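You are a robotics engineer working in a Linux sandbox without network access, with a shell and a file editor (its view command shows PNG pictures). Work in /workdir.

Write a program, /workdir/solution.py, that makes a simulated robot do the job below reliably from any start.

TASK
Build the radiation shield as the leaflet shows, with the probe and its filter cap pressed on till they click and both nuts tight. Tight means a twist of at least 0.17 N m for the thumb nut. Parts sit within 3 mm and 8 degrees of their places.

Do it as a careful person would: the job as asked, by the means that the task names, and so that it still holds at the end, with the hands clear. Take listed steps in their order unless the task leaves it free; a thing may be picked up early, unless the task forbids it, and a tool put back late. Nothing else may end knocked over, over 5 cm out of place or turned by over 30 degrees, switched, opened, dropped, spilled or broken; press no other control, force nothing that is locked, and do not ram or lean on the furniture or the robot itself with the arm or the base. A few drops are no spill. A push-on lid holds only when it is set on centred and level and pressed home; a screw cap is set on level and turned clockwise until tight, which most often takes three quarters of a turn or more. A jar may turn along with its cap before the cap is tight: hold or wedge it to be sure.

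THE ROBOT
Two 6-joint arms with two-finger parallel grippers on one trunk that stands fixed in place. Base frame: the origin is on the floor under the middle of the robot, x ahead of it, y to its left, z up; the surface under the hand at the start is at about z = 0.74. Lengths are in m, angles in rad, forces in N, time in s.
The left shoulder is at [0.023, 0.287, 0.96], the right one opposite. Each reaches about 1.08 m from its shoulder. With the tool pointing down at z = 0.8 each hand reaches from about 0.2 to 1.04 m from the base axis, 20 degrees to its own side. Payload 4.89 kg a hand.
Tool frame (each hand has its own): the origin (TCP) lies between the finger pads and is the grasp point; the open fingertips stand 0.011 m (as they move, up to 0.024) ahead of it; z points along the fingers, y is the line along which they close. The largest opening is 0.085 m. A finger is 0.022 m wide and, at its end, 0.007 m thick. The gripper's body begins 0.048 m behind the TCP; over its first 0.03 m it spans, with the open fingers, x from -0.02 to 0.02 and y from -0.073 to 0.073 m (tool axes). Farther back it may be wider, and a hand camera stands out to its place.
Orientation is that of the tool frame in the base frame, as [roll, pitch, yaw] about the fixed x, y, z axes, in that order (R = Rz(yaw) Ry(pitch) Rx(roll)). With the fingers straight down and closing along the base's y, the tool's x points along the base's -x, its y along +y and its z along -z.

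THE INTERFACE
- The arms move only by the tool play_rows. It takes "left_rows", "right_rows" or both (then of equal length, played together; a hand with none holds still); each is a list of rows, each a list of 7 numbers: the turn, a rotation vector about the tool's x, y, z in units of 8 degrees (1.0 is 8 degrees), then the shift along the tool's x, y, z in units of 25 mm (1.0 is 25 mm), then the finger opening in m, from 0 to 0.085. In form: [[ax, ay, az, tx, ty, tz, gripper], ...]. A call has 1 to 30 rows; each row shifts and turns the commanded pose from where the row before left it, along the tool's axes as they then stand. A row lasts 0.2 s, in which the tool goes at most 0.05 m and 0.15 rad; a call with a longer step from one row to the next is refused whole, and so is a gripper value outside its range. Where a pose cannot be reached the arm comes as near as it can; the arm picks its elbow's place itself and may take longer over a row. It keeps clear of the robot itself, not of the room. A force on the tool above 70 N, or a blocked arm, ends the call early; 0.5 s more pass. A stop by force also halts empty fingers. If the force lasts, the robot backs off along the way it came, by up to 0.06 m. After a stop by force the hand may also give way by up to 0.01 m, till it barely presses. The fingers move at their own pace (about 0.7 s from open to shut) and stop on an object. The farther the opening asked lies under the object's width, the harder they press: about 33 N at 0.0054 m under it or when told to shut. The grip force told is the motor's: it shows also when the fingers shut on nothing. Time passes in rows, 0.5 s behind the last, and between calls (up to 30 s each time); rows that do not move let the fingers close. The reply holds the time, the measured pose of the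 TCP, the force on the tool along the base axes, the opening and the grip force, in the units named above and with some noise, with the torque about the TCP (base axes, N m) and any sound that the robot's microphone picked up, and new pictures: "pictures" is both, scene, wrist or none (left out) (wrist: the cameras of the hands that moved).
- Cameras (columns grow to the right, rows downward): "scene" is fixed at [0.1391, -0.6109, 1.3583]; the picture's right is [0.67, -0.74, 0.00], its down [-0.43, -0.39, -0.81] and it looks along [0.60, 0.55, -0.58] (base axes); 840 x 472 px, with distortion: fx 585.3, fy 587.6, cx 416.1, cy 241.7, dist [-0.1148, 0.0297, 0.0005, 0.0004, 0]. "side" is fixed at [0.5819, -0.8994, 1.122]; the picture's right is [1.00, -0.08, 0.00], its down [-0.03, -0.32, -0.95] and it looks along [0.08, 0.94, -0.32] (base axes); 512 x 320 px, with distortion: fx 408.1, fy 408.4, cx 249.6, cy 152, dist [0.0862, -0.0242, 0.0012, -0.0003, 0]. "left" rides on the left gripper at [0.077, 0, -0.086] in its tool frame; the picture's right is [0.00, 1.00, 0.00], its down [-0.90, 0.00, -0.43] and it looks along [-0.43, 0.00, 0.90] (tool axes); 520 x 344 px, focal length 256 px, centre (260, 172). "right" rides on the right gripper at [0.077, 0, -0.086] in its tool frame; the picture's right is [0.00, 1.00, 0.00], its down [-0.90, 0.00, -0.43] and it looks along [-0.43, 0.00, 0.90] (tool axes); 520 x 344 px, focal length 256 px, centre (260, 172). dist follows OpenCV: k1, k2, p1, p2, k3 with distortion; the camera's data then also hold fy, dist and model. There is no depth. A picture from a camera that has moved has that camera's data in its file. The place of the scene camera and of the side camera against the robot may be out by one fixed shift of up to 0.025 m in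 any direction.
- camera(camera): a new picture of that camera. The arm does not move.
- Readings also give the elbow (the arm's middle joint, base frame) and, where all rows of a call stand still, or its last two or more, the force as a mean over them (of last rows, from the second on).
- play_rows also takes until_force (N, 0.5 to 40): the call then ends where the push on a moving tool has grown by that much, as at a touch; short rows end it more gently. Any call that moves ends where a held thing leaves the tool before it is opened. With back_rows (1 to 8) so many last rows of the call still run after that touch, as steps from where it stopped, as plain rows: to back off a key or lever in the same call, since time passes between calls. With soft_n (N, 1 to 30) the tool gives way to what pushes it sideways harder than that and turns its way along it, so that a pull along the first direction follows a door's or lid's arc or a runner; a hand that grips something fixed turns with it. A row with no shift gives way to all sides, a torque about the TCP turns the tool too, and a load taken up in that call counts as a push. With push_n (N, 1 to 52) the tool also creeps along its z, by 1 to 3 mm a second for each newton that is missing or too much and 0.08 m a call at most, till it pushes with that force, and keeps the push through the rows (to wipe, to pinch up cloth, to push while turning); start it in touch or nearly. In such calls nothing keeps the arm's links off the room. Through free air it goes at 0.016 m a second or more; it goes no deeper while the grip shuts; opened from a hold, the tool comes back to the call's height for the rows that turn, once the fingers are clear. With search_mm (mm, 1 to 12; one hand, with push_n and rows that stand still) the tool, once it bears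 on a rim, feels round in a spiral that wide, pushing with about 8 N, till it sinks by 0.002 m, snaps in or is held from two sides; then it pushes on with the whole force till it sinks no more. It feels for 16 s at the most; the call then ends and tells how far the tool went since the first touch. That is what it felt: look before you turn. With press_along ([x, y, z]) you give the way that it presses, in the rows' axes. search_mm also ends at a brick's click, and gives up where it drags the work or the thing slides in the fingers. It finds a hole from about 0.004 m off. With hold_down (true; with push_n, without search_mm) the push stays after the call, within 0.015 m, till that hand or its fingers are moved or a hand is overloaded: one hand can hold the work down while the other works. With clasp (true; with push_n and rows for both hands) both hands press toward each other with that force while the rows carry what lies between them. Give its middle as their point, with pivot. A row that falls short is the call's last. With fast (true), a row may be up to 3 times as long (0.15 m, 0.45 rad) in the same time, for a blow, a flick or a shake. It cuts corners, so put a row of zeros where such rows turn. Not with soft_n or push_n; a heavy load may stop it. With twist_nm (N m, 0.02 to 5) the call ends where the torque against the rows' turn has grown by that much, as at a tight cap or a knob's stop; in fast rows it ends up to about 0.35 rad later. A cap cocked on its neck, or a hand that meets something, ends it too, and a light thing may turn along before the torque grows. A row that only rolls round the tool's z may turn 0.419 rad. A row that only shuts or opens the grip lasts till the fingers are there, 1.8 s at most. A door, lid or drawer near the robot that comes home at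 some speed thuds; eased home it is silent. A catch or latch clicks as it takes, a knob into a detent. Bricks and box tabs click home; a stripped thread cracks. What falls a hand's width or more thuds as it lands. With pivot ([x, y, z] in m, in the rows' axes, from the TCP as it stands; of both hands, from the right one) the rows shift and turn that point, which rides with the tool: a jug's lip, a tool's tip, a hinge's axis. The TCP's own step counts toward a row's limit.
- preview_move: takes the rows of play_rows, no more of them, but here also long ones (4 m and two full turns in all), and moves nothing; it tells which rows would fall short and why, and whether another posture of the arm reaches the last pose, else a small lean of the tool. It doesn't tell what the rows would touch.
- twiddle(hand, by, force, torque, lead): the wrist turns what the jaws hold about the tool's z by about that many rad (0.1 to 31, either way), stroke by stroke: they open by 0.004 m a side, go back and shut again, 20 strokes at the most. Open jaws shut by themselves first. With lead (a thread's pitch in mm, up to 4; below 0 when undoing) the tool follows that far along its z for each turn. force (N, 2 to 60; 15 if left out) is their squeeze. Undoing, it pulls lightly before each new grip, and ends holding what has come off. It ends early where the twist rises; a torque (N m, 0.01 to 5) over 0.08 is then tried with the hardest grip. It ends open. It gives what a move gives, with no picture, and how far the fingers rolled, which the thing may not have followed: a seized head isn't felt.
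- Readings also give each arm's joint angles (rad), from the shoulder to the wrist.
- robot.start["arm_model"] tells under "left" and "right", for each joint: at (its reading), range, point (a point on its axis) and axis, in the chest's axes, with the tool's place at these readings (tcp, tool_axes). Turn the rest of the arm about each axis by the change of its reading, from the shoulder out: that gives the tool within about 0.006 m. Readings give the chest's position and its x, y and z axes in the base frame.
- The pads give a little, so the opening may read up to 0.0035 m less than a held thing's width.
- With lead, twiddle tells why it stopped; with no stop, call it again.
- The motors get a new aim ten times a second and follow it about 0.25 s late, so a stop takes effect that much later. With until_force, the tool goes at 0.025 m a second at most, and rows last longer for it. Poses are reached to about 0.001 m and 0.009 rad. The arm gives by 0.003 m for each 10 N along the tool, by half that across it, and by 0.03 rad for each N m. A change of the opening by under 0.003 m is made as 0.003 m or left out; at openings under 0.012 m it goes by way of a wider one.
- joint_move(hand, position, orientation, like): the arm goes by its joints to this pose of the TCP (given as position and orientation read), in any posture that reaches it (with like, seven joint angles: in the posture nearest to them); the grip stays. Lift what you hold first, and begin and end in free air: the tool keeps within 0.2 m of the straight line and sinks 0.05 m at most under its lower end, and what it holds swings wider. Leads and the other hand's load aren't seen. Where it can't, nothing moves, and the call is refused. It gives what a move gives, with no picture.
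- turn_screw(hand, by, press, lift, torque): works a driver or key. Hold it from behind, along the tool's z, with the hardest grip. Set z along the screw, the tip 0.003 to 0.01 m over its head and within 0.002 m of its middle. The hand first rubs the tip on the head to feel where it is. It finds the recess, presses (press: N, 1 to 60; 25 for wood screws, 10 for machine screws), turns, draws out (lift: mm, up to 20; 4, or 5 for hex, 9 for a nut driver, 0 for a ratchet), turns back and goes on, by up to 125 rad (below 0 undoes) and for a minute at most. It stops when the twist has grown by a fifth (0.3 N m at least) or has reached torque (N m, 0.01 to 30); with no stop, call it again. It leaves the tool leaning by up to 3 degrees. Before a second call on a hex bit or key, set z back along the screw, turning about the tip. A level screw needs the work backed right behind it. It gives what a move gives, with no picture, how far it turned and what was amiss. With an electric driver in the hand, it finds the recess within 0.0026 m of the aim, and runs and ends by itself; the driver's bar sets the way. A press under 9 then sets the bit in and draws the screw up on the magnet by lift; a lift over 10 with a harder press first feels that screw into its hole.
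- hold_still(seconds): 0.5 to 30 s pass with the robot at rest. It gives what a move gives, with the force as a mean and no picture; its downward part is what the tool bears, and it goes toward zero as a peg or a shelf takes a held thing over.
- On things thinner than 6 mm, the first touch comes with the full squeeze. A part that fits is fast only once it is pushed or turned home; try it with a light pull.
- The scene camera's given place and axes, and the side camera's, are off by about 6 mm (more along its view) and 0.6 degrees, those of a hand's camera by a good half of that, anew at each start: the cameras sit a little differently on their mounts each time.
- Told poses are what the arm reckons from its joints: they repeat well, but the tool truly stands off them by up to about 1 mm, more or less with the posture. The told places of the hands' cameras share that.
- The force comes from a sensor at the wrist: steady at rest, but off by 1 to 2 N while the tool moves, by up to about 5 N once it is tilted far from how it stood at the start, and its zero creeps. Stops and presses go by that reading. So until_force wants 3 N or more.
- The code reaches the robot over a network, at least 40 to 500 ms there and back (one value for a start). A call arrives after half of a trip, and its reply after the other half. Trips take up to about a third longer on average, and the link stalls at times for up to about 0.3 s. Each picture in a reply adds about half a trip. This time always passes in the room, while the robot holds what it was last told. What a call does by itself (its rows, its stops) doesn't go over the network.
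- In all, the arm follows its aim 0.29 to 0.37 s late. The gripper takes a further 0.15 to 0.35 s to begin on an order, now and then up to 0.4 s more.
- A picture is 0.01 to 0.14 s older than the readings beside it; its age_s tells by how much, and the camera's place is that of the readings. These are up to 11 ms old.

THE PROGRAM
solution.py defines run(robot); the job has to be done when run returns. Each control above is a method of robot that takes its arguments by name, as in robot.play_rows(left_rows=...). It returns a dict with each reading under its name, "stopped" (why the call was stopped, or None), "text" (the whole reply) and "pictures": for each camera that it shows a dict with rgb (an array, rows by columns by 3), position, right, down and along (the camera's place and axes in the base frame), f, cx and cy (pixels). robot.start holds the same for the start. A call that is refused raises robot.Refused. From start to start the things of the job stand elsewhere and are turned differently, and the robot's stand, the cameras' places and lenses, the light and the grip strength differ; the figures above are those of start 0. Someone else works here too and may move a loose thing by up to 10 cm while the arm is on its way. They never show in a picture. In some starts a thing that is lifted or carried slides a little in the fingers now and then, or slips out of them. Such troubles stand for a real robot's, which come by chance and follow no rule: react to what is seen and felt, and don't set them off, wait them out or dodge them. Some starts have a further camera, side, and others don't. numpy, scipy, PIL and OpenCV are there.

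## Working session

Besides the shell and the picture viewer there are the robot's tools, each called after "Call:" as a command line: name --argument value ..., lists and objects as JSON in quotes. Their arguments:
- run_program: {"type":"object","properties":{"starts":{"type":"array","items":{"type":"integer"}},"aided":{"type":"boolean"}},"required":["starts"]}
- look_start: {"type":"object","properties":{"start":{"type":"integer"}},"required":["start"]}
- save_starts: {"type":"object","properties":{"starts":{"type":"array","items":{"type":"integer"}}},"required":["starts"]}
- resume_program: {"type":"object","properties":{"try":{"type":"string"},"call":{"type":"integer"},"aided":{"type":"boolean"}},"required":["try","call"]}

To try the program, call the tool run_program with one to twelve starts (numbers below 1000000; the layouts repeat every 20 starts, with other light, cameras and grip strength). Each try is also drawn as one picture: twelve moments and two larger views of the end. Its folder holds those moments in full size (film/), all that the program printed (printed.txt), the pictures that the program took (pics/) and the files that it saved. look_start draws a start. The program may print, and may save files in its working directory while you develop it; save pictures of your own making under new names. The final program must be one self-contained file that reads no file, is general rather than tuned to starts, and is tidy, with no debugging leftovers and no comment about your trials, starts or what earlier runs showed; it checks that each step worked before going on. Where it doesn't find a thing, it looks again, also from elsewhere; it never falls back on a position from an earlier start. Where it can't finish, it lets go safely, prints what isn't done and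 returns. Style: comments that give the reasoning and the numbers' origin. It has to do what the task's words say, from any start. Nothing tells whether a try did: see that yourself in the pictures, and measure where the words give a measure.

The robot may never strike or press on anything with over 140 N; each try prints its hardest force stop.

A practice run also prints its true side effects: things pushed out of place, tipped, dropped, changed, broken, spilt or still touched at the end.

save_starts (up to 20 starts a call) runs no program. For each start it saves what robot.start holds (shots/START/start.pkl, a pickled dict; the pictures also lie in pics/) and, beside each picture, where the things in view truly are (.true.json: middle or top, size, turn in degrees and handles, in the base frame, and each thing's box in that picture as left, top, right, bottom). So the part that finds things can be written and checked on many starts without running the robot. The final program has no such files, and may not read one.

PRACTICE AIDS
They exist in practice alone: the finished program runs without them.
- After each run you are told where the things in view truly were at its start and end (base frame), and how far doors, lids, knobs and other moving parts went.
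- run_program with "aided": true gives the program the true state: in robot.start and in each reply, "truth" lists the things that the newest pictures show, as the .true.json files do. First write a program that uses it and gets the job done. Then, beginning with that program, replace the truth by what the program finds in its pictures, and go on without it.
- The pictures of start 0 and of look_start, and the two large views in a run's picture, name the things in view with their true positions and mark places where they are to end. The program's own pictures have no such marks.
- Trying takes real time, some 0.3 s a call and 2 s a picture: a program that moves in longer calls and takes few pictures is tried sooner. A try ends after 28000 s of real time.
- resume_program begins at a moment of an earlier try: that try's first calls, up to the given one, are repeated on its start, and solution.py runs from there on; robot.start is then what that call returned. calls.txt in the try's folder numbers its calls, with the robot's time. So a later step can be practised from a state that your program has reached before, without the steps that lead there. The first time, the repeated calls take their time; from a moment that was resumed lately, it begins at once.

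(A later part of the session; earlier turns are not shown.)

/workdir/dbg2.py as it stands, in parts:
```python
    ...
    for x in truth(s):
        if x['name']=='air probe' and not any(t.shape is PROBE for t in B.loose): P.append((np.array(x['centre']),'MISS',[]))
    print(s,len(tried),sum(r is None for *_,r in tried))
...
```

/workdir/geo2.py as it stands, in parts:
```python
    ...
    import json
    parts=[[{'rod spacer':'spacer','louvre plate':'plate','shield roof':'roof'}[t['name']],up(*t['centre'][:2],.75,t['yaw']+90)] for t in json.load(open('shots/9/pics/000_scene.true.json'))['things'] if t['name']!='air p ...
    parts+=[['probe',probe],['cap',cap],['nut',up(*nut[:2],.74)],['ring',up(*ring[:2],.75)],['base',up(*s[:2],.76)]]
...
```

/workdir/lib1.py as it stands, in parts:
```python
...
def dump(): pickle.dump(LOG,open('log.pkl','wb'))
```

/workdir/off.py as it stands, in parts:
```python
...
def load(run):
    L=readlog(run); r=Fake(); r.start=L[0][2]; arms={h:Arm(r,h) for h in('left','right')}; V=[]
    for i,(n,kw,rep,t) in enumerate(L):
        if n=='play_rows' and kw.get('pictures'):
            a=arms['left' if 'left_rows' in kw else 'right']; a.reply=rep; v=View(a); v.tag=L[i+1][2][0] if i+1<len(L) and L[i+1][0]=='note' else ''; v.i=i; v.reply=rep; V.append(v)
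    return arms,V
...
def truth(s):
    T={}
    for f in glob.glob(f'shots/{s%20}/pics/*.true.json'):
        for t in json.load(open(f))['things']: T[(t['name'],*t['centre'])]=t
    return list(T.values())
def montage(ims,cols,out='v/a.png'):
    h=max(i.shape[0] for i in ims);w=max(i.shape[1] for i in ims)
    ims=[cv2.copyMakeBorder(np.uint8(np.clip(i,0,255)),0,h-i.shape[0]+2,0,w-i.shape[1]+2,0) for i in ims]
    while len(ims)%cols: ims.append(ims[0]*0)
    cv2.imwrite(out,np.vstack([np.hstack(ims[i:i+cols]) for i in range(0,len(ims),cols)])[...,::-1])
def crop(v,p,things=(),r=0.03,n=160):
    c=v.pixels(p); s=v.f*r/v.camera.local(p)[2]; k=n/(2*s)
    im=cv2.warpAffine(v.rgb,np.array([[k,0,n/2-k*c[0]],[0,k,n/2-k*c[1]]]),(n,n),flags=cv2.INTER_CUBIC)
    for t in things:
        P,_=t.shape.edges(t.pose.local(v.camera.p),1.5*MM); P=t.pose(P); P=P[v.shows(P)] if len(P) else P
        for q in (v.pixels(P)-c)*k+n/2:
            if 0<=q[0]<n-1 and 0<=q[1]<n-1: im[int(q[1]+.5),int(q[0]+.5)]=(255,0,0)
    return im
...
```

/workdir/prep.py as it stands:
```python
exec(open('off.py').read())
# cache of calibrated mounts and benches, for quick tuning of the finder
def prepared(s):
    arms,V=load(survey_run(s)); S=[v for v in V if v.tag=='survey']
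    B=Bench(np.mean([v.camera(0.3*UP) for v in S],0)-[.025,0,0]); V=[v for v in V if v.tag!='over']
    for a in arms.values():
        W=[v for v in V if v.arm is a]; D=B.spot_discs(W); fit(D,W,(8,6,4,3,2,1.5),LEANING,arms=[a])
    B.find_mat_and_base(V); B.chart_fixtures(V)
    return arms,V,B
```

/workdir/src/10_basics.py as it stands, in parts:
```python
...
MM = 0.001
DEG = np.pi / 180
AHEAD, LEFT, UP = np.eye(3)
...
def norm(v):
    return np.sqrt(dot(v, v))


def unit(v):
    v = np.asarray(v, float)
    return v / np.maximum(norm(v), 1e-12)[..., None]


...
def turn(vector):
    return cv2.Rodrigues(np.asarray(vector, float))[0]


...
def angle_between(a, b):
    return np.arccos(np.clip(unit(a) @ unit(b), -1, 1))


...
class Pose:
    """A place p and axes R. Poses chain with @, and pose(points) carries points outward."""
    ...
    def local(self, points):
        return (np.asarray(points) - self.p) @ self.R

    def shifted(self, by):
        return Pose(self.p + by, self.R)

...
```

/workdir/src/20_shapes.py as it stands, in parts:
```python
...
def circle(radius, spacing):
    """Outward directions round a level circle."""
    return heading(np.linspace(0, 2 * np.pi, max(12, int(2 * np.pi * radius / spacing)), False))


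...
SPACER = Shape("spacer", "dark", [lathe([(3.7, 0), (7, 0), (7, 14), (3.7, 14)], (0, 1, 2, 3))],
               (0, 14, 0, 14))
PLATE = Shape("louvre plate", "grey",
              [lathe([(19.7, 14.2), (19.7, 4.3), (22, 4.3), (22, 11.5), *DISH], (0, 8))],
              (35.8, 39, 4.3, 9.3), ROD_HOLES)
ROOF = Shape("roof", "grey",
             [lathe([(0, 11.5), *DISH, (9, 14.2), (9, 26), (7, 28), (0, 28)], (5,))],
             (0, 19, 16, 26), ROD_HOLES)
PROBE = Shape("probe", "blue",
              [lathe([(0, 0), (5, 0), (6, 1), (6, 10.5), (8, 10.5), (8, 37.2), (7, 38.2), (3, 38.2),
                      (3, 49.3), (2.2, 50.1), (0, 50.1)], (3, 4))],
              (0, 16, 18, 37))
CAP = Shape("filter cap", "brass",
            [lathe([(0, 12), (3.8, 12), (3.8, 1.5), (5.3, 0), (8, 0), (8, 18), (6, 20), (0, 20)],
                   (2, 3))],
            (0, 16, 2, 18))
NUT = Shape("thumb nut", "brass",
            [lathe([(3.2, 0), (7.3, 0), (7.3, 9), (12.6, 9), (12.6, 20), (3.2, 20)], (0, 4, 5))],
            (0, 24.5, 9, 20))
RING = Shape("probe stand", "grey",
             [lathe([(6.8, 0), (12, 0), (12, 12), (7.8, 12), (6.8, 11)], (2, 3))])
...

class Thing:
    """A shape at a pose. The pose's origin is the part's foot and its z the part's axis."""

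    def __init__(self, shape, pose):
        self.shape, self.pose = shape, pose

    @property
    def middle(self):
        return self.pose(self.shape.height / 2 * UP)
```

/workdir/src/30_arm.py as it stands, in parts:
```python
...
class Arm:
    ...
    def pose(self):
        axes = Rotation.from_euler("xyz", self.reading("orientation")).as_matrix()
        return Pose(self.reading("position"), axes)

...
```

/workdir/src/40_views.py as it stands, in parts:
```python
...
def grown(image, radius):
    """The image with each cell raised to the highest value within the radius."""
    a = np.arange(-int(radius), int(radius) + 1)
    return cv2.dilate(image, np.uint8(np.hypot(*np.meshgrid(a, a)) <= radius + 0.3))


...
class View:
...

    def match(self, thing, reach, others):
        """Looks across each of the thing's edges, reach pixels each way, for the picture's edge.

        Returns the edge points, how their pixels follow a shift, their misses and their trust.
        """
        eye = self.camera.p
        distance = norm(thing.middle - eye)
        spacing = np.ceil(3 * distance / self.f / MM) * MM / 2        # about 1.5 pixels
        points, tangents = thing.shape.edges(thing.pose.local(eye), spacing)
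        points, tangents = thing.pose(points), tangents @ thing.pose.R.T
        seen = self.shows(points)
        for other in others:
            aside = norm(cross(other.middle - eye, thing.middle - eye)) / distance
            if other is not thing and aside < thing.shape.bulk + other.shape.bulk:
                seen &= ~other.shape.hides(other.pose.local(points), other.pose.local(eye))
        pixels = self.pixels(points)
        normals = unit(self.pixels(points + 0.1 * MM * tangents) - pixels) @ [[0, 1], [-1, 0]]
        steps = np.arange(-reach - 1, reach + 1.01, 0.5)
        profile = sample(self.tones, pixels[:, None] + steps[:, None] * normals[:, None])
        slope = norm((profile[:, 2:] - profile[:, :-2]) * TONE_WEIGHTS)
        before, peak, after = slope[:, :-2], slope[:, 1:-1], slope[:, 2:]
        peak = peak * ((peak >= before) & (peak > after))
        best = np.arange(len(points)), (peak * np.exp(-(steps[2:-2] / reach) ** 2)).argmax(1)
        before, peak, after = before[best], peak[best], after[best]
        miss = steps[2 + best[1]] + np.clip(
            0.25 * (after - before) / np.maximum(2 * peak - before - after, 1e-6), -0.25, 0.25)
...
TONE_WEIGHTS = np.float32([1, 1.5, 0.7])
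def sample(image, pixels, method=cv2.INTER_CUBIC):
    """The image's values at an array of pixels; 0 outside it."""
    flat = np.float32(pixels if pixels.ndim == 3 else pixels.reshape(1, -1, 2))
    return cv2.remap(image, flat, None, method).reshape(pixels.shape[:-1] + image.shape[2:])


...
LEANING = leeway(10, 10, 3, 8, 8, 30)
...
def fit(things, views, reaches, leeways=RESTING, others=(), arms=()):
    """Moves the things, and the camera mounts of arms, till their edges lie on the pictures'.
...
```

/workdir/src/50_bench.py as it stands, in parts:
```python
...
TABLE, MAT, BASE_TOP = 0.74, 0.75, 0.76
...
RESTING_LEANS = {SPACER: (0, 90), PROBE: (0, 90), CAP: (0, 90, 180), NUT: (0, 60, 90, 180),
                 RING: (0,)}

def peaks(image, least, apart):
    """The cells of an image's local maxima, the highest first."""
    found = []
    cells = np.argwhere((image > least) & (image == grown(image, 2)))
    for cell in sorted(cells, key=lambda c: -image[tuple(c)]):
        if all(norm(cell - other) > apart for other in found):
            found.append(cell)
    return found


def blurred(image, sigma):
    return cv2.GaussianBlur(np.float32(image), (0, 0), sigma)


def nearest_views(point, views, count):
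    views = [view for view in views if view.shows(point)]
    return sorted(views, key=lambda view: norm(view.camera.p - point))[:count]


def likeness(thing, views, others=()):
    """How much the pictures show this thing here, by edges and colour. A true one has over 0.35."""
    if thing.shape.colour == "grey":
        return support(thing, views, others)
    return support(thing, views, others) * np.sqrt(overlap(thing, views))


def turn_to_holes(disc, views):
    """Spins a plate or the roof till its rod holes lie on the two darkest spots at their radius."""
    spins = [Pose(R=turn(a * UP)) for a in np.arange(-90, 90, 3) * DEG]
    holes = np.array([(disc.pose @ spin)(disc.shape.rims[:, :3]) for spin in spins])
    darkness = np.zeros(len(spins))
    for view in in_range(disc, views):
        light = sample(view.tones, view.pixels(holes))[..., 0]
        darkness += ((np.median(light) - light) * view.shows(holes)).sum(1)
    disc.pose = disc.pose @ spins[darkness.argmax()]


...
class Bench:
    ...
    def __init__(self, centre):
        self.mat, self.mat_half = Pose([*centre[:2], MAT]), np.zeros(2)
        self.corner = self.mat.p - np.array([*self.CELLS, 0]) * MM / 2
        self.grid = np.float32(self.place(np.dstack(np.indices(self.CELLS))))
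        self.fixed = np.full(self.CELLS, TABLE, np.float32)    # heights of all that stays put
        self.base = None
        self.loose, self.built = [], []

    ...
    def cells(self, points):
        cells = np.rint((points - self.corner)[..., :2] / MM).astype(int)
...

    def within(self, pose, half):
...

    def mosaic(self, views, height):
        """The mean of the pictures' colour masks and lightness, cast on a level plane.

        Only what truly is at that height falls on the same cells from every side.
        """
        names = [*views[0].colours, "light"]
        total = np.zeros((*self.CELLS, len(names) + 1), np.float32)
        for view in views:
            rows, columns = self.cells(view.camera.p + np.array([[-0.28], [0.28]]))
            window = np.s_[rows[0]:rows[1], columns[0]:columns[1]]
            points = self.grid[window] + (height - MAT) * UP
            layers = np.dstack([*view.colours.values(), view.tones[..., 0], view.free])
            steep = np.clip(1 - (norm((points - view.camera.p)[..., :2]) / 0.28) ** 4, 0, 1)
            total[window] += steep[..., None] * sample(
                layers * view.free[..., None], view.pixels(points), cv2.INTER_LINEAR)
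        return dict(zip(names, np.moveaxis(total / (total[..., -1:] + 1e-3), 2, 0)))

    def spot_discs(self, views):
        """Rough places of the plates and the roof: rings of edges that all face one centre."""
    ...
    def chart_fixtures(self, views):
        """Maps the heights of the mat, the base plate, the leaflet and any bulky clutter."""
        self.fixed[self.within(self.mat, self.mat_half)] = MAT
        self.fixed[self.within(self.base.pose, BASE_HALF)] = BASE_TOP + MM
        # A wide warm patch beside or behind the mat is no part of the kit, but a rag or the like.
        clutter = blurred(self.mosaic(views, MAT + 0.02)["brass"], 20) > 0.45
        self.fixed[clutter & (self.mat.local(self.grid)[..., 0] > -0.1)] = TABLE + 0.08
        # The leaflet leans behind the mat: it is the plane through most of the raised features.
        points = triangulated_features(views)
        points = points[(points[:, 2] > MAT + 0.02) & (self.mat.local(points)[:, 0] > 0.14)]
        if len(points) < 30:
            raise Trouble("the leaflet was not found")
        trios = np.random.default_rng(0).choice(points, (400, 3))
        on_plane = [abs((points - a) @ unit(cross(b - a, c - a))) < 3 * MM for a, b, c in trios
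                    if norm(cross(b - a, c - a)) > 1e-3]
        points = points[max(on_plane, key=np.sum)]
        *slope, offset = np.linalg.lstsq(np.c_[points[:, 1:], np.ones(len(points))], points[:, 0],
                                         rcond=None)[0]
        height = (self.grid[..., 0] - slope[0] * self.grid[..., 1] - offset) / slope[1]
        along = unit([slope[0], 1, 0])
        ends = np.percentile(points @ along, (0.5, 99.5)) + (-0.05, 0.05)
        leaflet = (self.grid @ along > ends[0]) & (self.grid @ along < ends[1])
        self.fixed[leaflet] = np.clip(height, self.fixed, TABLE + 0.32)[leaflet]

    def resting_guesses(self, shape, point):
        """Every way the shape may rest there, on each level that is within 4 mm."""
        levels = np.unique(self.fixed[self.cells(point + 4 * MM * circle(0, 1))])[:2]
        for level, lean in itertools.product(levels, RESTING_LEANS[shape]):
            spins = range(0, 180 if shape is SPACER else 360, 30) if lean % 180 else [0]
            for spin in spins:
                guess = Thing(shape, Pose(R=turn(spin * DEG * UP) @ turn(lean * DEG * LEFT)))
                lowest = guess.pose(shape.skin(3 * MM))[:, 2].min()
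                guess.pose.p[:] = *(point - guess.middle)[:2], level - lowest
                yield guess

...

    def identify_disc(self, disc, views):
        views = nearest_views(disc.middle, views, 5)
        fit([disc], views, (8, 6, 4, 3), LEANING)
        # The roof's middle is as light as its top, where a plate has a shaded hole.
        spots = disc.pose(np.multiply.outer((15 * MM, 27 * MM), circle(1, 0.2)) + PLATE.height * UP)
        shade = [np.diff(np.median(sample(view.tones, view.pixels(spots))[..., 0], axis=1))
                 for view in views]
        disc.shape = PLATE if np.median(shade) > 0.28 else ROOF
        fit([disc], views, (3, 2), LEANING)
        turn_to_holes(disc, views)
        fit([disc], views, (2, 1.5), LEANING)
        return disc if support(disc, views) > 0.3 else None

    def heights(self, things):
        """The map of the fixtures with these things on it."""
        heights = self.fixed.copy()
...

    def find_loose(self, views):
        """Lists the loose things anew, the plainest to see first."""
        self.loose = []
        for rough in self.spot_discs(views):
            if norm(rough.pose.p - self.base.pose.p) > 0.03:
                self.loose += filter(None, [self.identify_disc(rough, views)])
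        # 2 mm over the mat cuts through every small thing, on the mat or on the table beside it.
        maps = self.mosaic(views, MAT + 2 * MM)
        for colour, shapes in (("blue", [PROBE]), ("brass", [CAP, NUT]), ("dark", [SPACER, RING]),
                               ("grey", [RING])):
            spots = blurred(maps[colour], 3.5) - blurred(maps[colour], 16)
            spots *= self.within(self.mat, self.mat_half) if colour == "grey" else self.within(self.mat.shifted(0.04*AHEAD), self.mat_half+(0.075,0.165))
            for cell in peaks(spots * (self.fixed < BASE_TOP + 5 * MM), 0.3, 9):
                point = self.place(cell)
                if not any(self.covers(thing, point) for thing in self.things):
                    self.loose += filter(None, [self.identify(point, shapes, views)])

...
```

View /workdir/v/a.png

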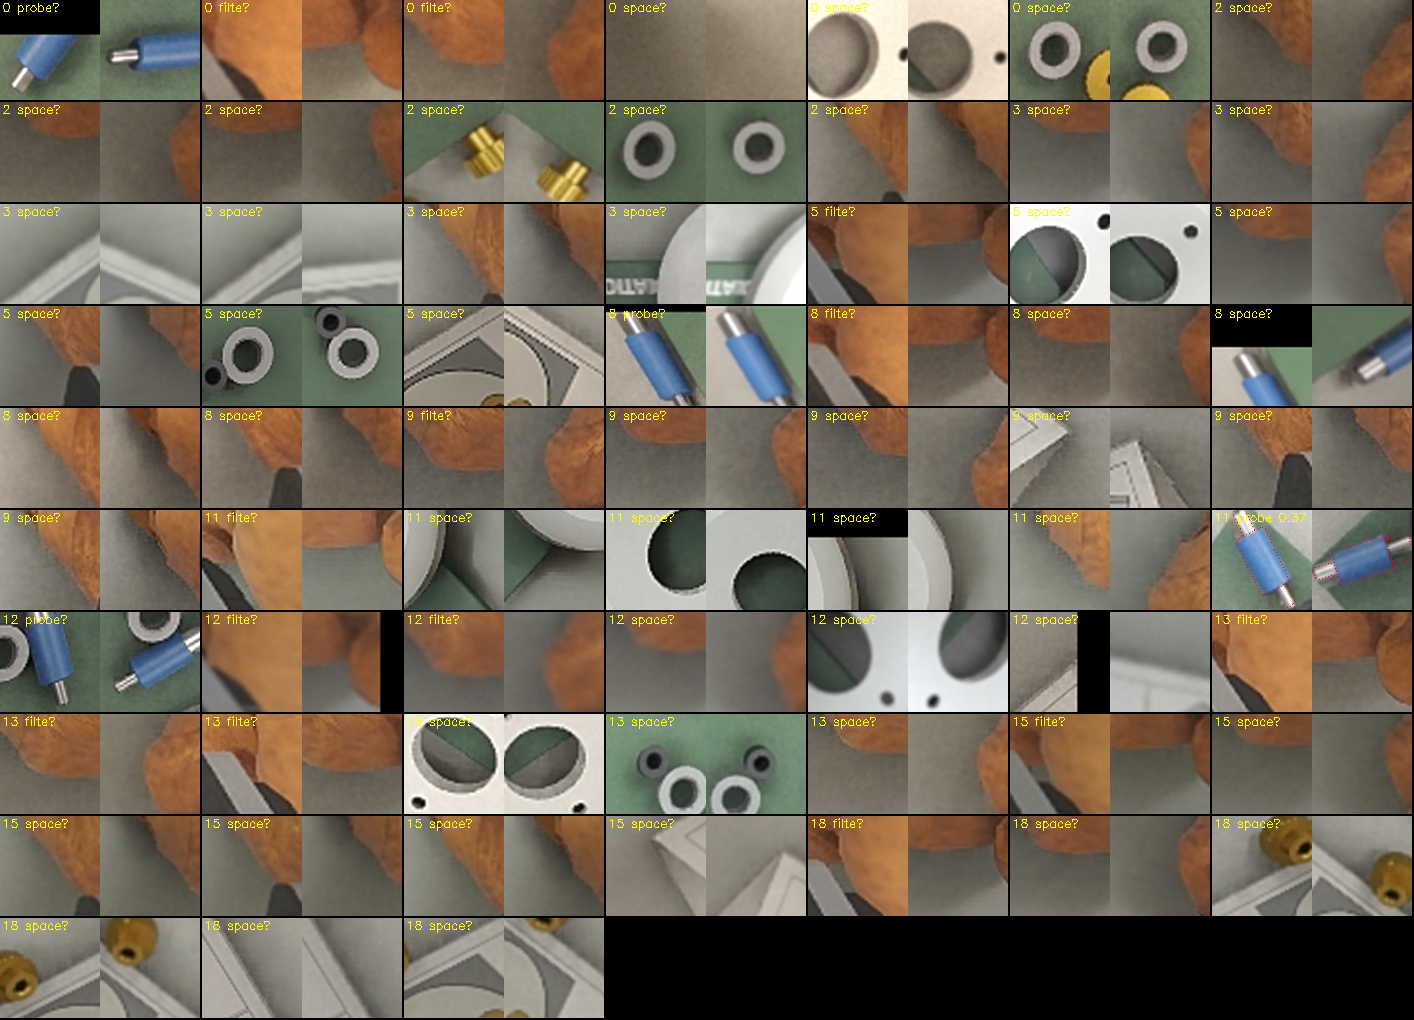

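```bash
cd /workdir && python - <<'E'
p='/workdir/src/50_bench.py'; s=open(p).read()
a=s.index("def peaks"); b=s.index("def blurred")
s=s[:a]+'''def peaks(image, least, apart):
    """The highest cells of an image that lie some cells apart, the highest first."""
    image = image.copy()
    while image.max() > least:
        row, column = np.unravel_index(image.argmax(), image.shape)
        cv2.circle(image, (int(column), int(row)), apart, 0, cv2.FILLED)
        yield row, column


'''+s[b:]
a=s.index("def turn_to_holes")
s=s[:a]+'''def rough_likeness(thing, shifts, views):
    """A quick measure like the last, which forgives 1.5 mm, for the thing at many shifts."""
    edges, colour, count = np.zeros((3, len(shifts)))
    skin = thing.pose(thing.shape.skin(6 * MM))
    for view in views:
        _, pixels, normals = view.outline(thing, 3 * MM)
        moves = (view.pixels(thing.middle + shifts) - view.pixels(thing.middle))[:, None]
        across = normals * 1.5 * MM * view.f / norm(thing.middle - view.camera.p)
        one, other = (sample(view.tones, pixels + moves + side * across, cv2.INTER_LINEAR)
                      for side in (-1, 1))
        free = sample(view.free, pixels + moves, cv2.INTER_NEAREST)
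        edges += (np.minimum(norm((one - other) * TONE_WEIGHTS) / 0.25, 1) * free).mean(1)
        colour += sample(view.colours[thing.shape.colour] & view.free, view.pixels(skin) + moves,
                         cv2.INTER_NEAREST).mean(1)
        count += free.mean(1)
    return edges * colour / (count + 0.1) ** 2


'''+s[a:]
a=s.index("    def resting_guesses"); b=s.index("    def identify_disc")
s=s[:a]+'''    def resting_guesses(self, shape, point, views):
        """Every way that the shape may rest near the point, each at its best place, with a score."""
        spots = point + np.mgrid[-12:13:1.5, -12:13:1.5, 0:1].reshape(3, -1).T * MM
        ground = self.heights(t for t in self.things if t.shape in DISCS)[self.cells(spots)]
        free = ~self.taken(spots)
        steps = np.round(ground / (5 * MM))
        levels = [np.median(ground[steps == step]) for step in np.unique(steps)
                  if np.mean(steps == step) > 0.12]
        for level, lean in itertools.product(levels, RESTING_LEANS[shape]):
            places = spots[free & (abs(ground - level) < 3 * MM)]
            spins = range(0, 180 if shape is SPACER else 360, 15) if lean % 180 else [0]
            for spin in spins if len(places) else ():
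                guess = resting(shape, [*point[:2], level], lean * DEG, spin * DEG)
                scores = rough_likeness(guess, places - point, views)
                guess.pose = guess.pose.shifted(places[scores.argmax()] - point)
                yield scores.max(), (shape, lean), guess

    def identify(self, point, shapes, views):
        """The shape and pose that best explain what the pictures show at the point, if any do."""
        views, others = nearest_views(point, views, 4), self.things
        kinds = {}
        scored = [guess for shape in shapes for guess in self.resting_guesses(shape, point, views)]
        for score, kind, guess in sorted(scored, key=lambda entry: -entry[0]):
            if score > 0.25:
                kinds.setdefault(kind, []).append(guess)
        guesses = [guess for kind in kinds.values() for guess in kind[:4]]
        if not guesses or len(views) < 2:
            return None
        fit(guesses, views, (4, 3, 2, 1.5), others=others)
        level = max(guesses, key=lambda guess: likeness(guess, views, others))
        # It may also lean on the mat's edge or on a neighbour, but that has to show clearly.
        leaning = Thing(level.shape, level.pose)
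        fit([leaning], views, (4, 3, 2, 2, 1.5), LEANING, others)
        scores = likeness(level, views, others), likeness(leaning, views, others) - 0.06
        return (level, leaning)[np.argmax(scores)] if max(scores) > 0.3 else None

'''+s[b:]
a=s.index("def peaks")
s=s[:a]+'''def resting(shape, point, lean, spin):
    """The shape at rest on the level of the point, with its middle over it."""
    thing = Thing(shape, Pose(R=turn(spin * UP) @ turn(lean * LEFT)))
    lowest = thing.pose(shape.skin(3 * MM))[:, 2].min()
    thing.pose.p[:] = np.subtract(point, [*thing.middle[:2], lowest])
    return thing


'''+s[a:]
a=s.index("    def find_loose")
s=s[:a]+'''    def taken(self, points):
        """Whether each point lies within 4 mm of a small thing that is known, seen from above."""
        skins = [t.pose(t.shape.skin(4 * MM)) for t in self.things
                 if t.shape not in DISCS and norm(t.pose.p - points[0]) < 0.12]
        near = norm((np.vstack(skins + [np.zeros((0, 3))])[:, None] - points)[..., :2]) < 4.5 * MM
        return near.any(0)

    def find_loose(self, views, centre, radius):
        """Lists anew the loose things within the radius of the centre, the plainest first."""
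        def inside(points):
            return norm((points - centre)[..., :2]) < radius

        self.loose = [thing for thing in self.loose if not inside(thing.middle)]
        for disc in self.spot_discs(views):
            if inside(disc.middle) and norm(disc.pose.p - self.base.pose.p) > 0.06:
                self.loose += filter(None, [self.identify_disc(disc, views)])
        # The table ends 35 mm before the mat and 170 mm beside it.
        table = self.within(self.mat.shifted(0.045 * AHEAD), self.mat_half + (0.08, 0.165))
        searched = inside(self.grid) & table & (self.fixed < BASE_TOP + 5 * MM)
        # 2 mm over the mat cuts through every small thing, on the mat or on the table beside it.
        maps = self.mosaic(views, MAT + 2 * MM)
        maps["grey"] = maps["grey"] * (self.heights(self.things) == np.float32(MAT))
        for colour, shapes in (("blue", [PROBE]), ("brass", [CAP, NUT]), ("grey", [RING]),
                               ("dark", [SPACER, RING])):
            spots = (blurred(maps[colour], 3.5) - blurred(maps[colour], 16)) * searched
            for point in map(self.place, peaks(spots, 0.3, 12)):
                if not self.taken(point[None])[0]:
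                    self.loose += filter(None, [self.identify(point, shapes, views)])
'''
s=s.replace('''            steep = np.clip(1 - (norm((points - view.camera.p)[..., :2]) / 0.28) ** 4, 0, 1)''','''            way = points - view.camera.p
            steep = np.clip(1 - (norm(way[..., :2]) / way[..., 2]) ** 4, 0, 1)''')
s=s.replace('("grey", [RING]),','("grey", [SPACER, RING]),')
open(p,'w').write(s)
p='/workdir/src/20_shapes.py'; s=open(p).read()
s=s.replace("\n\nclass Thing","DISCS = (PLATE, ROOF)\n\n\nclass Thing")
open(p,'w').write(s)
p='/workdir/src/40_views.py'; s=open(p).read()
s=s.replace('''    def match(self''','''    def outline(self, thing, spacing):
        """Points on the thing's visible edges, with their pixels and normals in the picture."""
        points, tangents = thing.shape.edges(thing.pose.local(self.camera.p), spacing)
        pixels = self.pixels(thing.pose(points))
        along = unit(self.pixels(thing.pose(points + 0.1 * MM * tangents)) - pixels)
        return thing.pose(points), pixels, along @ [[0, 1], [-1, 0]]

    def match(self''')
s=s.replace('''        points, tangents = thing.shape.edges(thing.pose.local(eye), spacing)
        points, tangents = thing.pose(points), tangents @ thing.pose.R.T
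''','''        points, pixels, normals = self.outline(thing, spacing)
''').replace('''        pixels = self.pixels(points)
        normals = unit(self.pixels(points + 0.1 * MM * tangents) - pixels) @ [[0, 1], [-1, 0]]
''','')
open(p,'w').write(s)
E
cat > det.py <<'E'
exec(open('prep.py').read())
NM={'rod spacer':SPACER,'louvre plate':PLATE,'shield roof':ROOF,'air probe':PROBE}
ims=[]
for s in map(int,sys.argv[2:]):
    t0=time.time(); arms,V,B=prepared(s); B.find_loose(V,B.mat.p,1)
    n=[sum(t.shape is k for t in B.loose) for k in (SPACER,PLATE,ROOF,PROBE,CAP,NUT,RING)]
    err=[min([norm(t.middle-x['centre']) for t in B.loose if t.shape is NM[x['name']]]+[1])/MM for x in truth(s) if x['name'] in NM]
    lk=[(round(float(likeness(t,nearest_views(t.middle,V,4),B.things)),2),t.shape.name[-5:]) for t in B.loose]
    print(s,'%.0fs'%(time.time()-t0),'OK' if n==[10,4,1,1,1,2,1] else n,'err %.1f'%max(err),*sum(sorted(lk)[:2],()),'|',*['%s%d'%(t.shape.name[-5:],int(angle_between(t.pose.z,UP)/DEG+.5)) for t in B.loose if angle_between(t.pose.z,UP)>2*DEG],flush=True)
    for t,(l,_) in zip(B.loose,lk):
        if l<0.4 or (t.shape is NUT and angle_between(t.pose.z,UP)>8*DEG):
            im=np.hstack([crop(v,t.middle,[t],0.022,110) for v in nearest_views(t.middle,V,2)]).copy(); cv2.putText(im,'%d %s %.2f'%(s,t.shape.name[-5:],l),(2,11),0,0.4,(255,255,0),1); ims.append(im)
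pickle.dump(ims,open('v/ims%s.pkl'%sys.argv[1],'wb'))
E
cat > detall.sh <<'E'
(python det.py 1 0 1 2 3 4 5 6 7 8 9 >o1.txt & python det.py 2 10 11 12 13 14 15 16 17 18 19 > o2.txt; wait); cat o1.txt o2.txt
python -c "
exec(open('off.py').read()); montage((pickle.load(open('v/ims1.pkl','rb'))+pickle.load(open('v/ims2.pkl','rb')))[:36],6)"
E
sh detall.sh
```

```text
0 27s [10, 4, 1, 1, 2, 3, 1] err 2.7 0.38 r cap 0.49 plate | plate8 probe90 r cap90 b nut87 r cap90 b nut98
1 25s [10, 4, 1, 1, 2, 2, 1] err 0.9 0.35 r cap 0.54 probe | probe90 r cap90 r cap90
2 28s [11, 4, 1, 1, 1, 2, 1] err 2.6 0.3 pacer 0.36 plate | probe90 r cap90 b nut60 pacer90
3 28s [10, 4, 1, 1, 1, 3, 1] err 2.1 0.26 b nut 0.41 pacer | plate9 probe90 r cap90 b nut3 b nut7 b nut90
4 25s [10, 4, 1, 1, 1, 2, 2] err 2.0 0.35 stand 0.55 pacer | probe90 r cap90 pacer90
5 27s [12, 4, 1, 1, 3, 2, 2] err 1.4 0.28 r cap 0.36 pacer | probe90 r cap90 r cap90 r cap90 pacer90 pacer90
6 26s [10, 4, 1, 1, 1, 3, 1] err 1.5 0.34 b nut 0.44 pacer | plate10 probe90 r cap90 b nut90
7 25s OK err 2.1 0.5 probe 0.56 stand | probe90 r cap90 b nut64
8 27s [10, 4, 1, 1, 1, 3, 1] err 1.5 0.31 pacer 0.36 b nut | plate7 probe90 r cap82 b nut6 b nut60
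9 25s [10, 4, 1, 1, 2, 2, 2] err 1.4 0.3 stand 0.37 r cap | probe90 r cap89 r cap90
10 27s [10, 4, 1, 1, 2, 2, 1] err 2.0 0.37 r cap 0.5 b nut | probe90 r cap90 b nut2 r cap90 pacer4 pacer2
11 30s [10, 4, 1, 1, 1, 2, 2] err 2.1 0.33 stand 0.43 pacer | probe90 r cap84 pacer90
12 27s [10, 4, 1, 1, 1, 3, 1] err 2.5 0.32 b nut 0.42 pacer | plate9 probe90 r cap90 b nut90
13 27s [11, 4, 1, 1, 2, 2, 1] err 1.5 0.31 pacer 0.33 r cap | plate9 probe90 r cap87 r cap90 pacer90
14 28s [10, 4, 1, 1, 1, 3, 1] err 1.2 0.37 b nut 0.55 probe | probe90 r cap90 b nut90 pacer90
15 27s [10, 4, 1, 1, 1, 3, 1] err 1.8 0.31 b nut 0.35 pacer | probe90 r cap93 b nut90 pacer90
16 25s [10, 4, 1, 1, 1, 3, 1] err 1.4 0.35 b nut 0.55 plate | probe90 r cap90 b nut90
17 31s [10, 4, 1, 1, 1, 3, 2] err 4.4 0.27 pacer 0.34 stand | plate8 probe90 r cap90 b nut66 pacer90 pacer90
18 29s [10, 4, 1, 1, 2, 2, 1] err 1.6 0.31 r cap 0.44 pacer | plate10 probe90 r cap84 b nut180 r cap90 pacer90 pacer90
19 29s [11, 4, 1, 1, 3, 2, 2] err 1.8 0.31 r cap 0.32 r cap | probe90 r cap90 r cap90 r cap90 pacer90 pacer83 stand11
```

View /workdir/v/a.png

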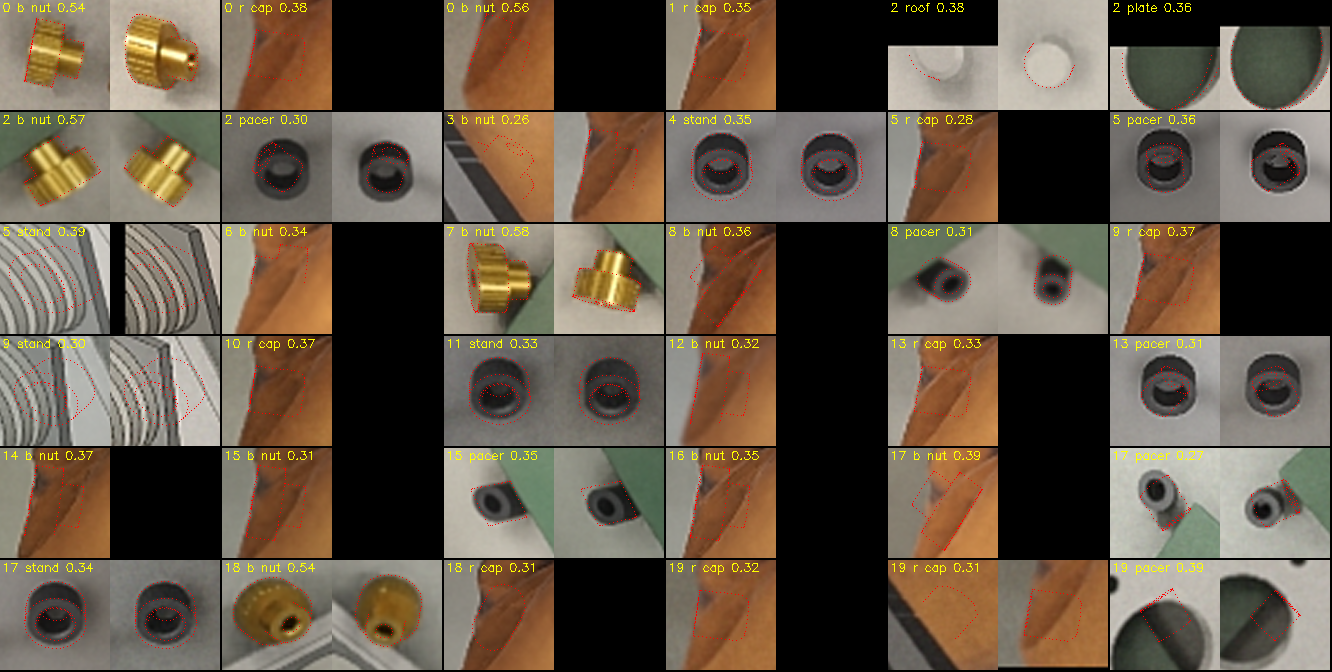

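```bash
cd /workdir && python - <<'E'
p='/workdir/src/50_bench.py'; s=open(p).read()
s=s.replace("def resting_guesses(self, shape, point, views):","def resting_guesses(self, shape, point, views, heights):")
s=s.replace("np.mgrid[-12:13:1.5, -12:13:1.5, 0:1]","np.mgrid[-16:17:1.6, -16:17:1.6, 0:1]")
s=s.replace("ground = self.heights(t for t in self.things if t.shape in DISCS)[self.cells(spots)]","ground = heights[self.cells(spots)]")
s=s.replace("free = ~self.taken(spots)\n","free = self.open[self.cells(spots)] & ~self.taken(spots)\n")
s=s.replace("if np.mean(steps == step) > 0.12]","if np.mean(free & (steps == step)) > 0.1]")
s=s.replace("def identify(self, point, shapes, views):","def identify(self, point, shapes, views, heights):")
s=s.replace("scored = [guess for shape in shapes for guess in self.resting_guesses(shape, point, views)]","scored = [entry for shape in shapes\n                  for entry in self.resting_guesses(shape, point, views, heights)]")
s=s.replace("        self.base = None\n","        self.open = np.zeros(self.CELLS, bool)                 # where loose things can lie\n        self.base = None\n")
s=s.replace('''        clutter = blurred(self.mosaic(views, MAT + 0.02)["brass"], 20) > 0.45
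        self.fixed[clutter & (self.mat.local(self.grid)[..., 0] > -0.1)] = TABLE + 0.08
''','''        clutter = blurred(self.mosaic(views, MAT + 0.02)["brass"], 20) > 0.45
        clutter = grown(np.uint8(clutter & (self.mat.local(self.grid)[..., 0] > -0.1)), 20) > 0
        self.fixed[clutter] = TABLE + 0.08
        # The table ends 35 mm before the mat and 170 mm beside it.
        table = self.within(self.mat.shifted(0.045 * AHEAD), self.mat_half + (0.08, 0.165))
        self.open = table & ~clutter & (norm((self.grid - self.base.pose.p)[..., :2]) > 16 * MM)
''')
s=s.replace('''TABLE + 0.32)[leaflet]
''','''TABLE + 0.32)[leaflet]
        self.open &= ~(leaflet & (height > TABLE))
''')
a=s.index("        # The table ends 35 mm before the mat and 170 mm beside it.\n        table = self.within(self.mat.shifted(0.045 * AHEAD), self.mat_half + (0.08, 0.165))\n        searched")
s=s[:a]+'''        ground = self.heights(thing for thing in self.things if thing.shape in DISCS)
        # 2 mm over the mat cuts through every small thing, on the mat or on the table beside it.
        maps = self.mosaic(views, MAT + 2 * MM)
        searched = inside(self.grid) & self.open
        clear_mat = grown(np.uint8(abs(ground - MAT) > MM), 9) == 0
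        for colour, shapes, where in (("blue", [PROBE], searched), ("brass", [CAP, NUT], searched),
                                      ("grey", [SPACER, RING], searched & clear_mat),
                                      ("dark", [SPACER, RING], searched)):
            spots = (blurred(maps[colour], 3.5) - blurred(maps[colour], 16)) * where
            for point in map(self.place, peaks(spots, 0.3, 12)):
                while not self.taken(point[None])[0] and (
                        thing := self.identify(point, shapes, views, ground)):
                    self.loose.append(thing)
'''
s=s.replace('''        return (level, leaning)[np.argmax(scores)] if max(scores) > 0.3 else None''','''        best = (level, leaning)[np.argmax(scores)]
        apart = all(norm(best.middle - other.middle) > 11 * MM for other in others
                    if other.shape not in DISCS)
        return best if max(scores) > 0.3 and apart else None''')
open(p,'w').write(s)
E
sh detall.sh
```

```text
0 21s OK err 2.7 0.49 b nut 0.49 plate | plate8 probe90 r cap90 b nut90
1 19s OK err 0.9 0.54 probe 0.57 roof | probe90 r cap90
2 19s OK err 2.6 0.36 plate 0.38 roof | probe90 r cap90 b nut60
3 20s OK err 2.1 0.34 b nut 0.41 pacer | plate9 probe90 r cap90 b nut7
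4 20s OK err 2.0 0.55 pacer 0.55 probe | probe90 r cap90 pacer90
5 21s [9, 4, 1, 1, 1, 2, 1] err 73.3 0.59 pacer 0.59 probe | probe90 r cap90
6 21s OK err 1.5 0.45 pacer 0.49 pacer | plate10 probe90 r cap90
7 20s OK err 2.1 0.5 probe 0.54 stand | probe90 r cap90 b nut64
8 21s OK err 1.5 0.28 pacer 0.4 probe | plate7 probe90 r cap82 b nut6 pacer90
9 19s OK err 1.4 0.55 probe 0.61 stand | probe90 r cap89
10 22s OK err 2.0 0.47 pacer 0.5 b nut | probe90 r cap90 b nut2 pacer2
11 22s OK err 2.1 0.42 pacer 0.45 pacer | probe90 r cap84 pacer90
12 20s OK err 2.5 0.43 pacer 0.51 plate | plate9 probe90 r cap90
13 21s OK err 1.5 0.51 b nut 0.53 b nut | plate9 probe90 r cap87
14 22s OK err 1.2 0.55 probe 0.62 b nut | probe90 r cap90 pacer90
15 20s OK err 1.8 0.34 pacer 0.45 plate | probe90 r cap93 pacer90
16 20s OK err 1.4 0.55 plate 0.55 probe | probe90 r cap90
17 25s OK err 4.4 0.27 pacer 0.42 pacer | plate8 probe90 r cap90 pacer90 pacer90
18 21s OK err 1.6 0.44 pacer 0.46 pacer | plate10 probe90 r cap84 b nut180 pacer90 pacer90
19 21s [11, 4, 1, 1, 1, 2, 1] err 1.7 0.37 pacer 0.5 pacer | probe90 r cap90 pacer90 pacer82
```

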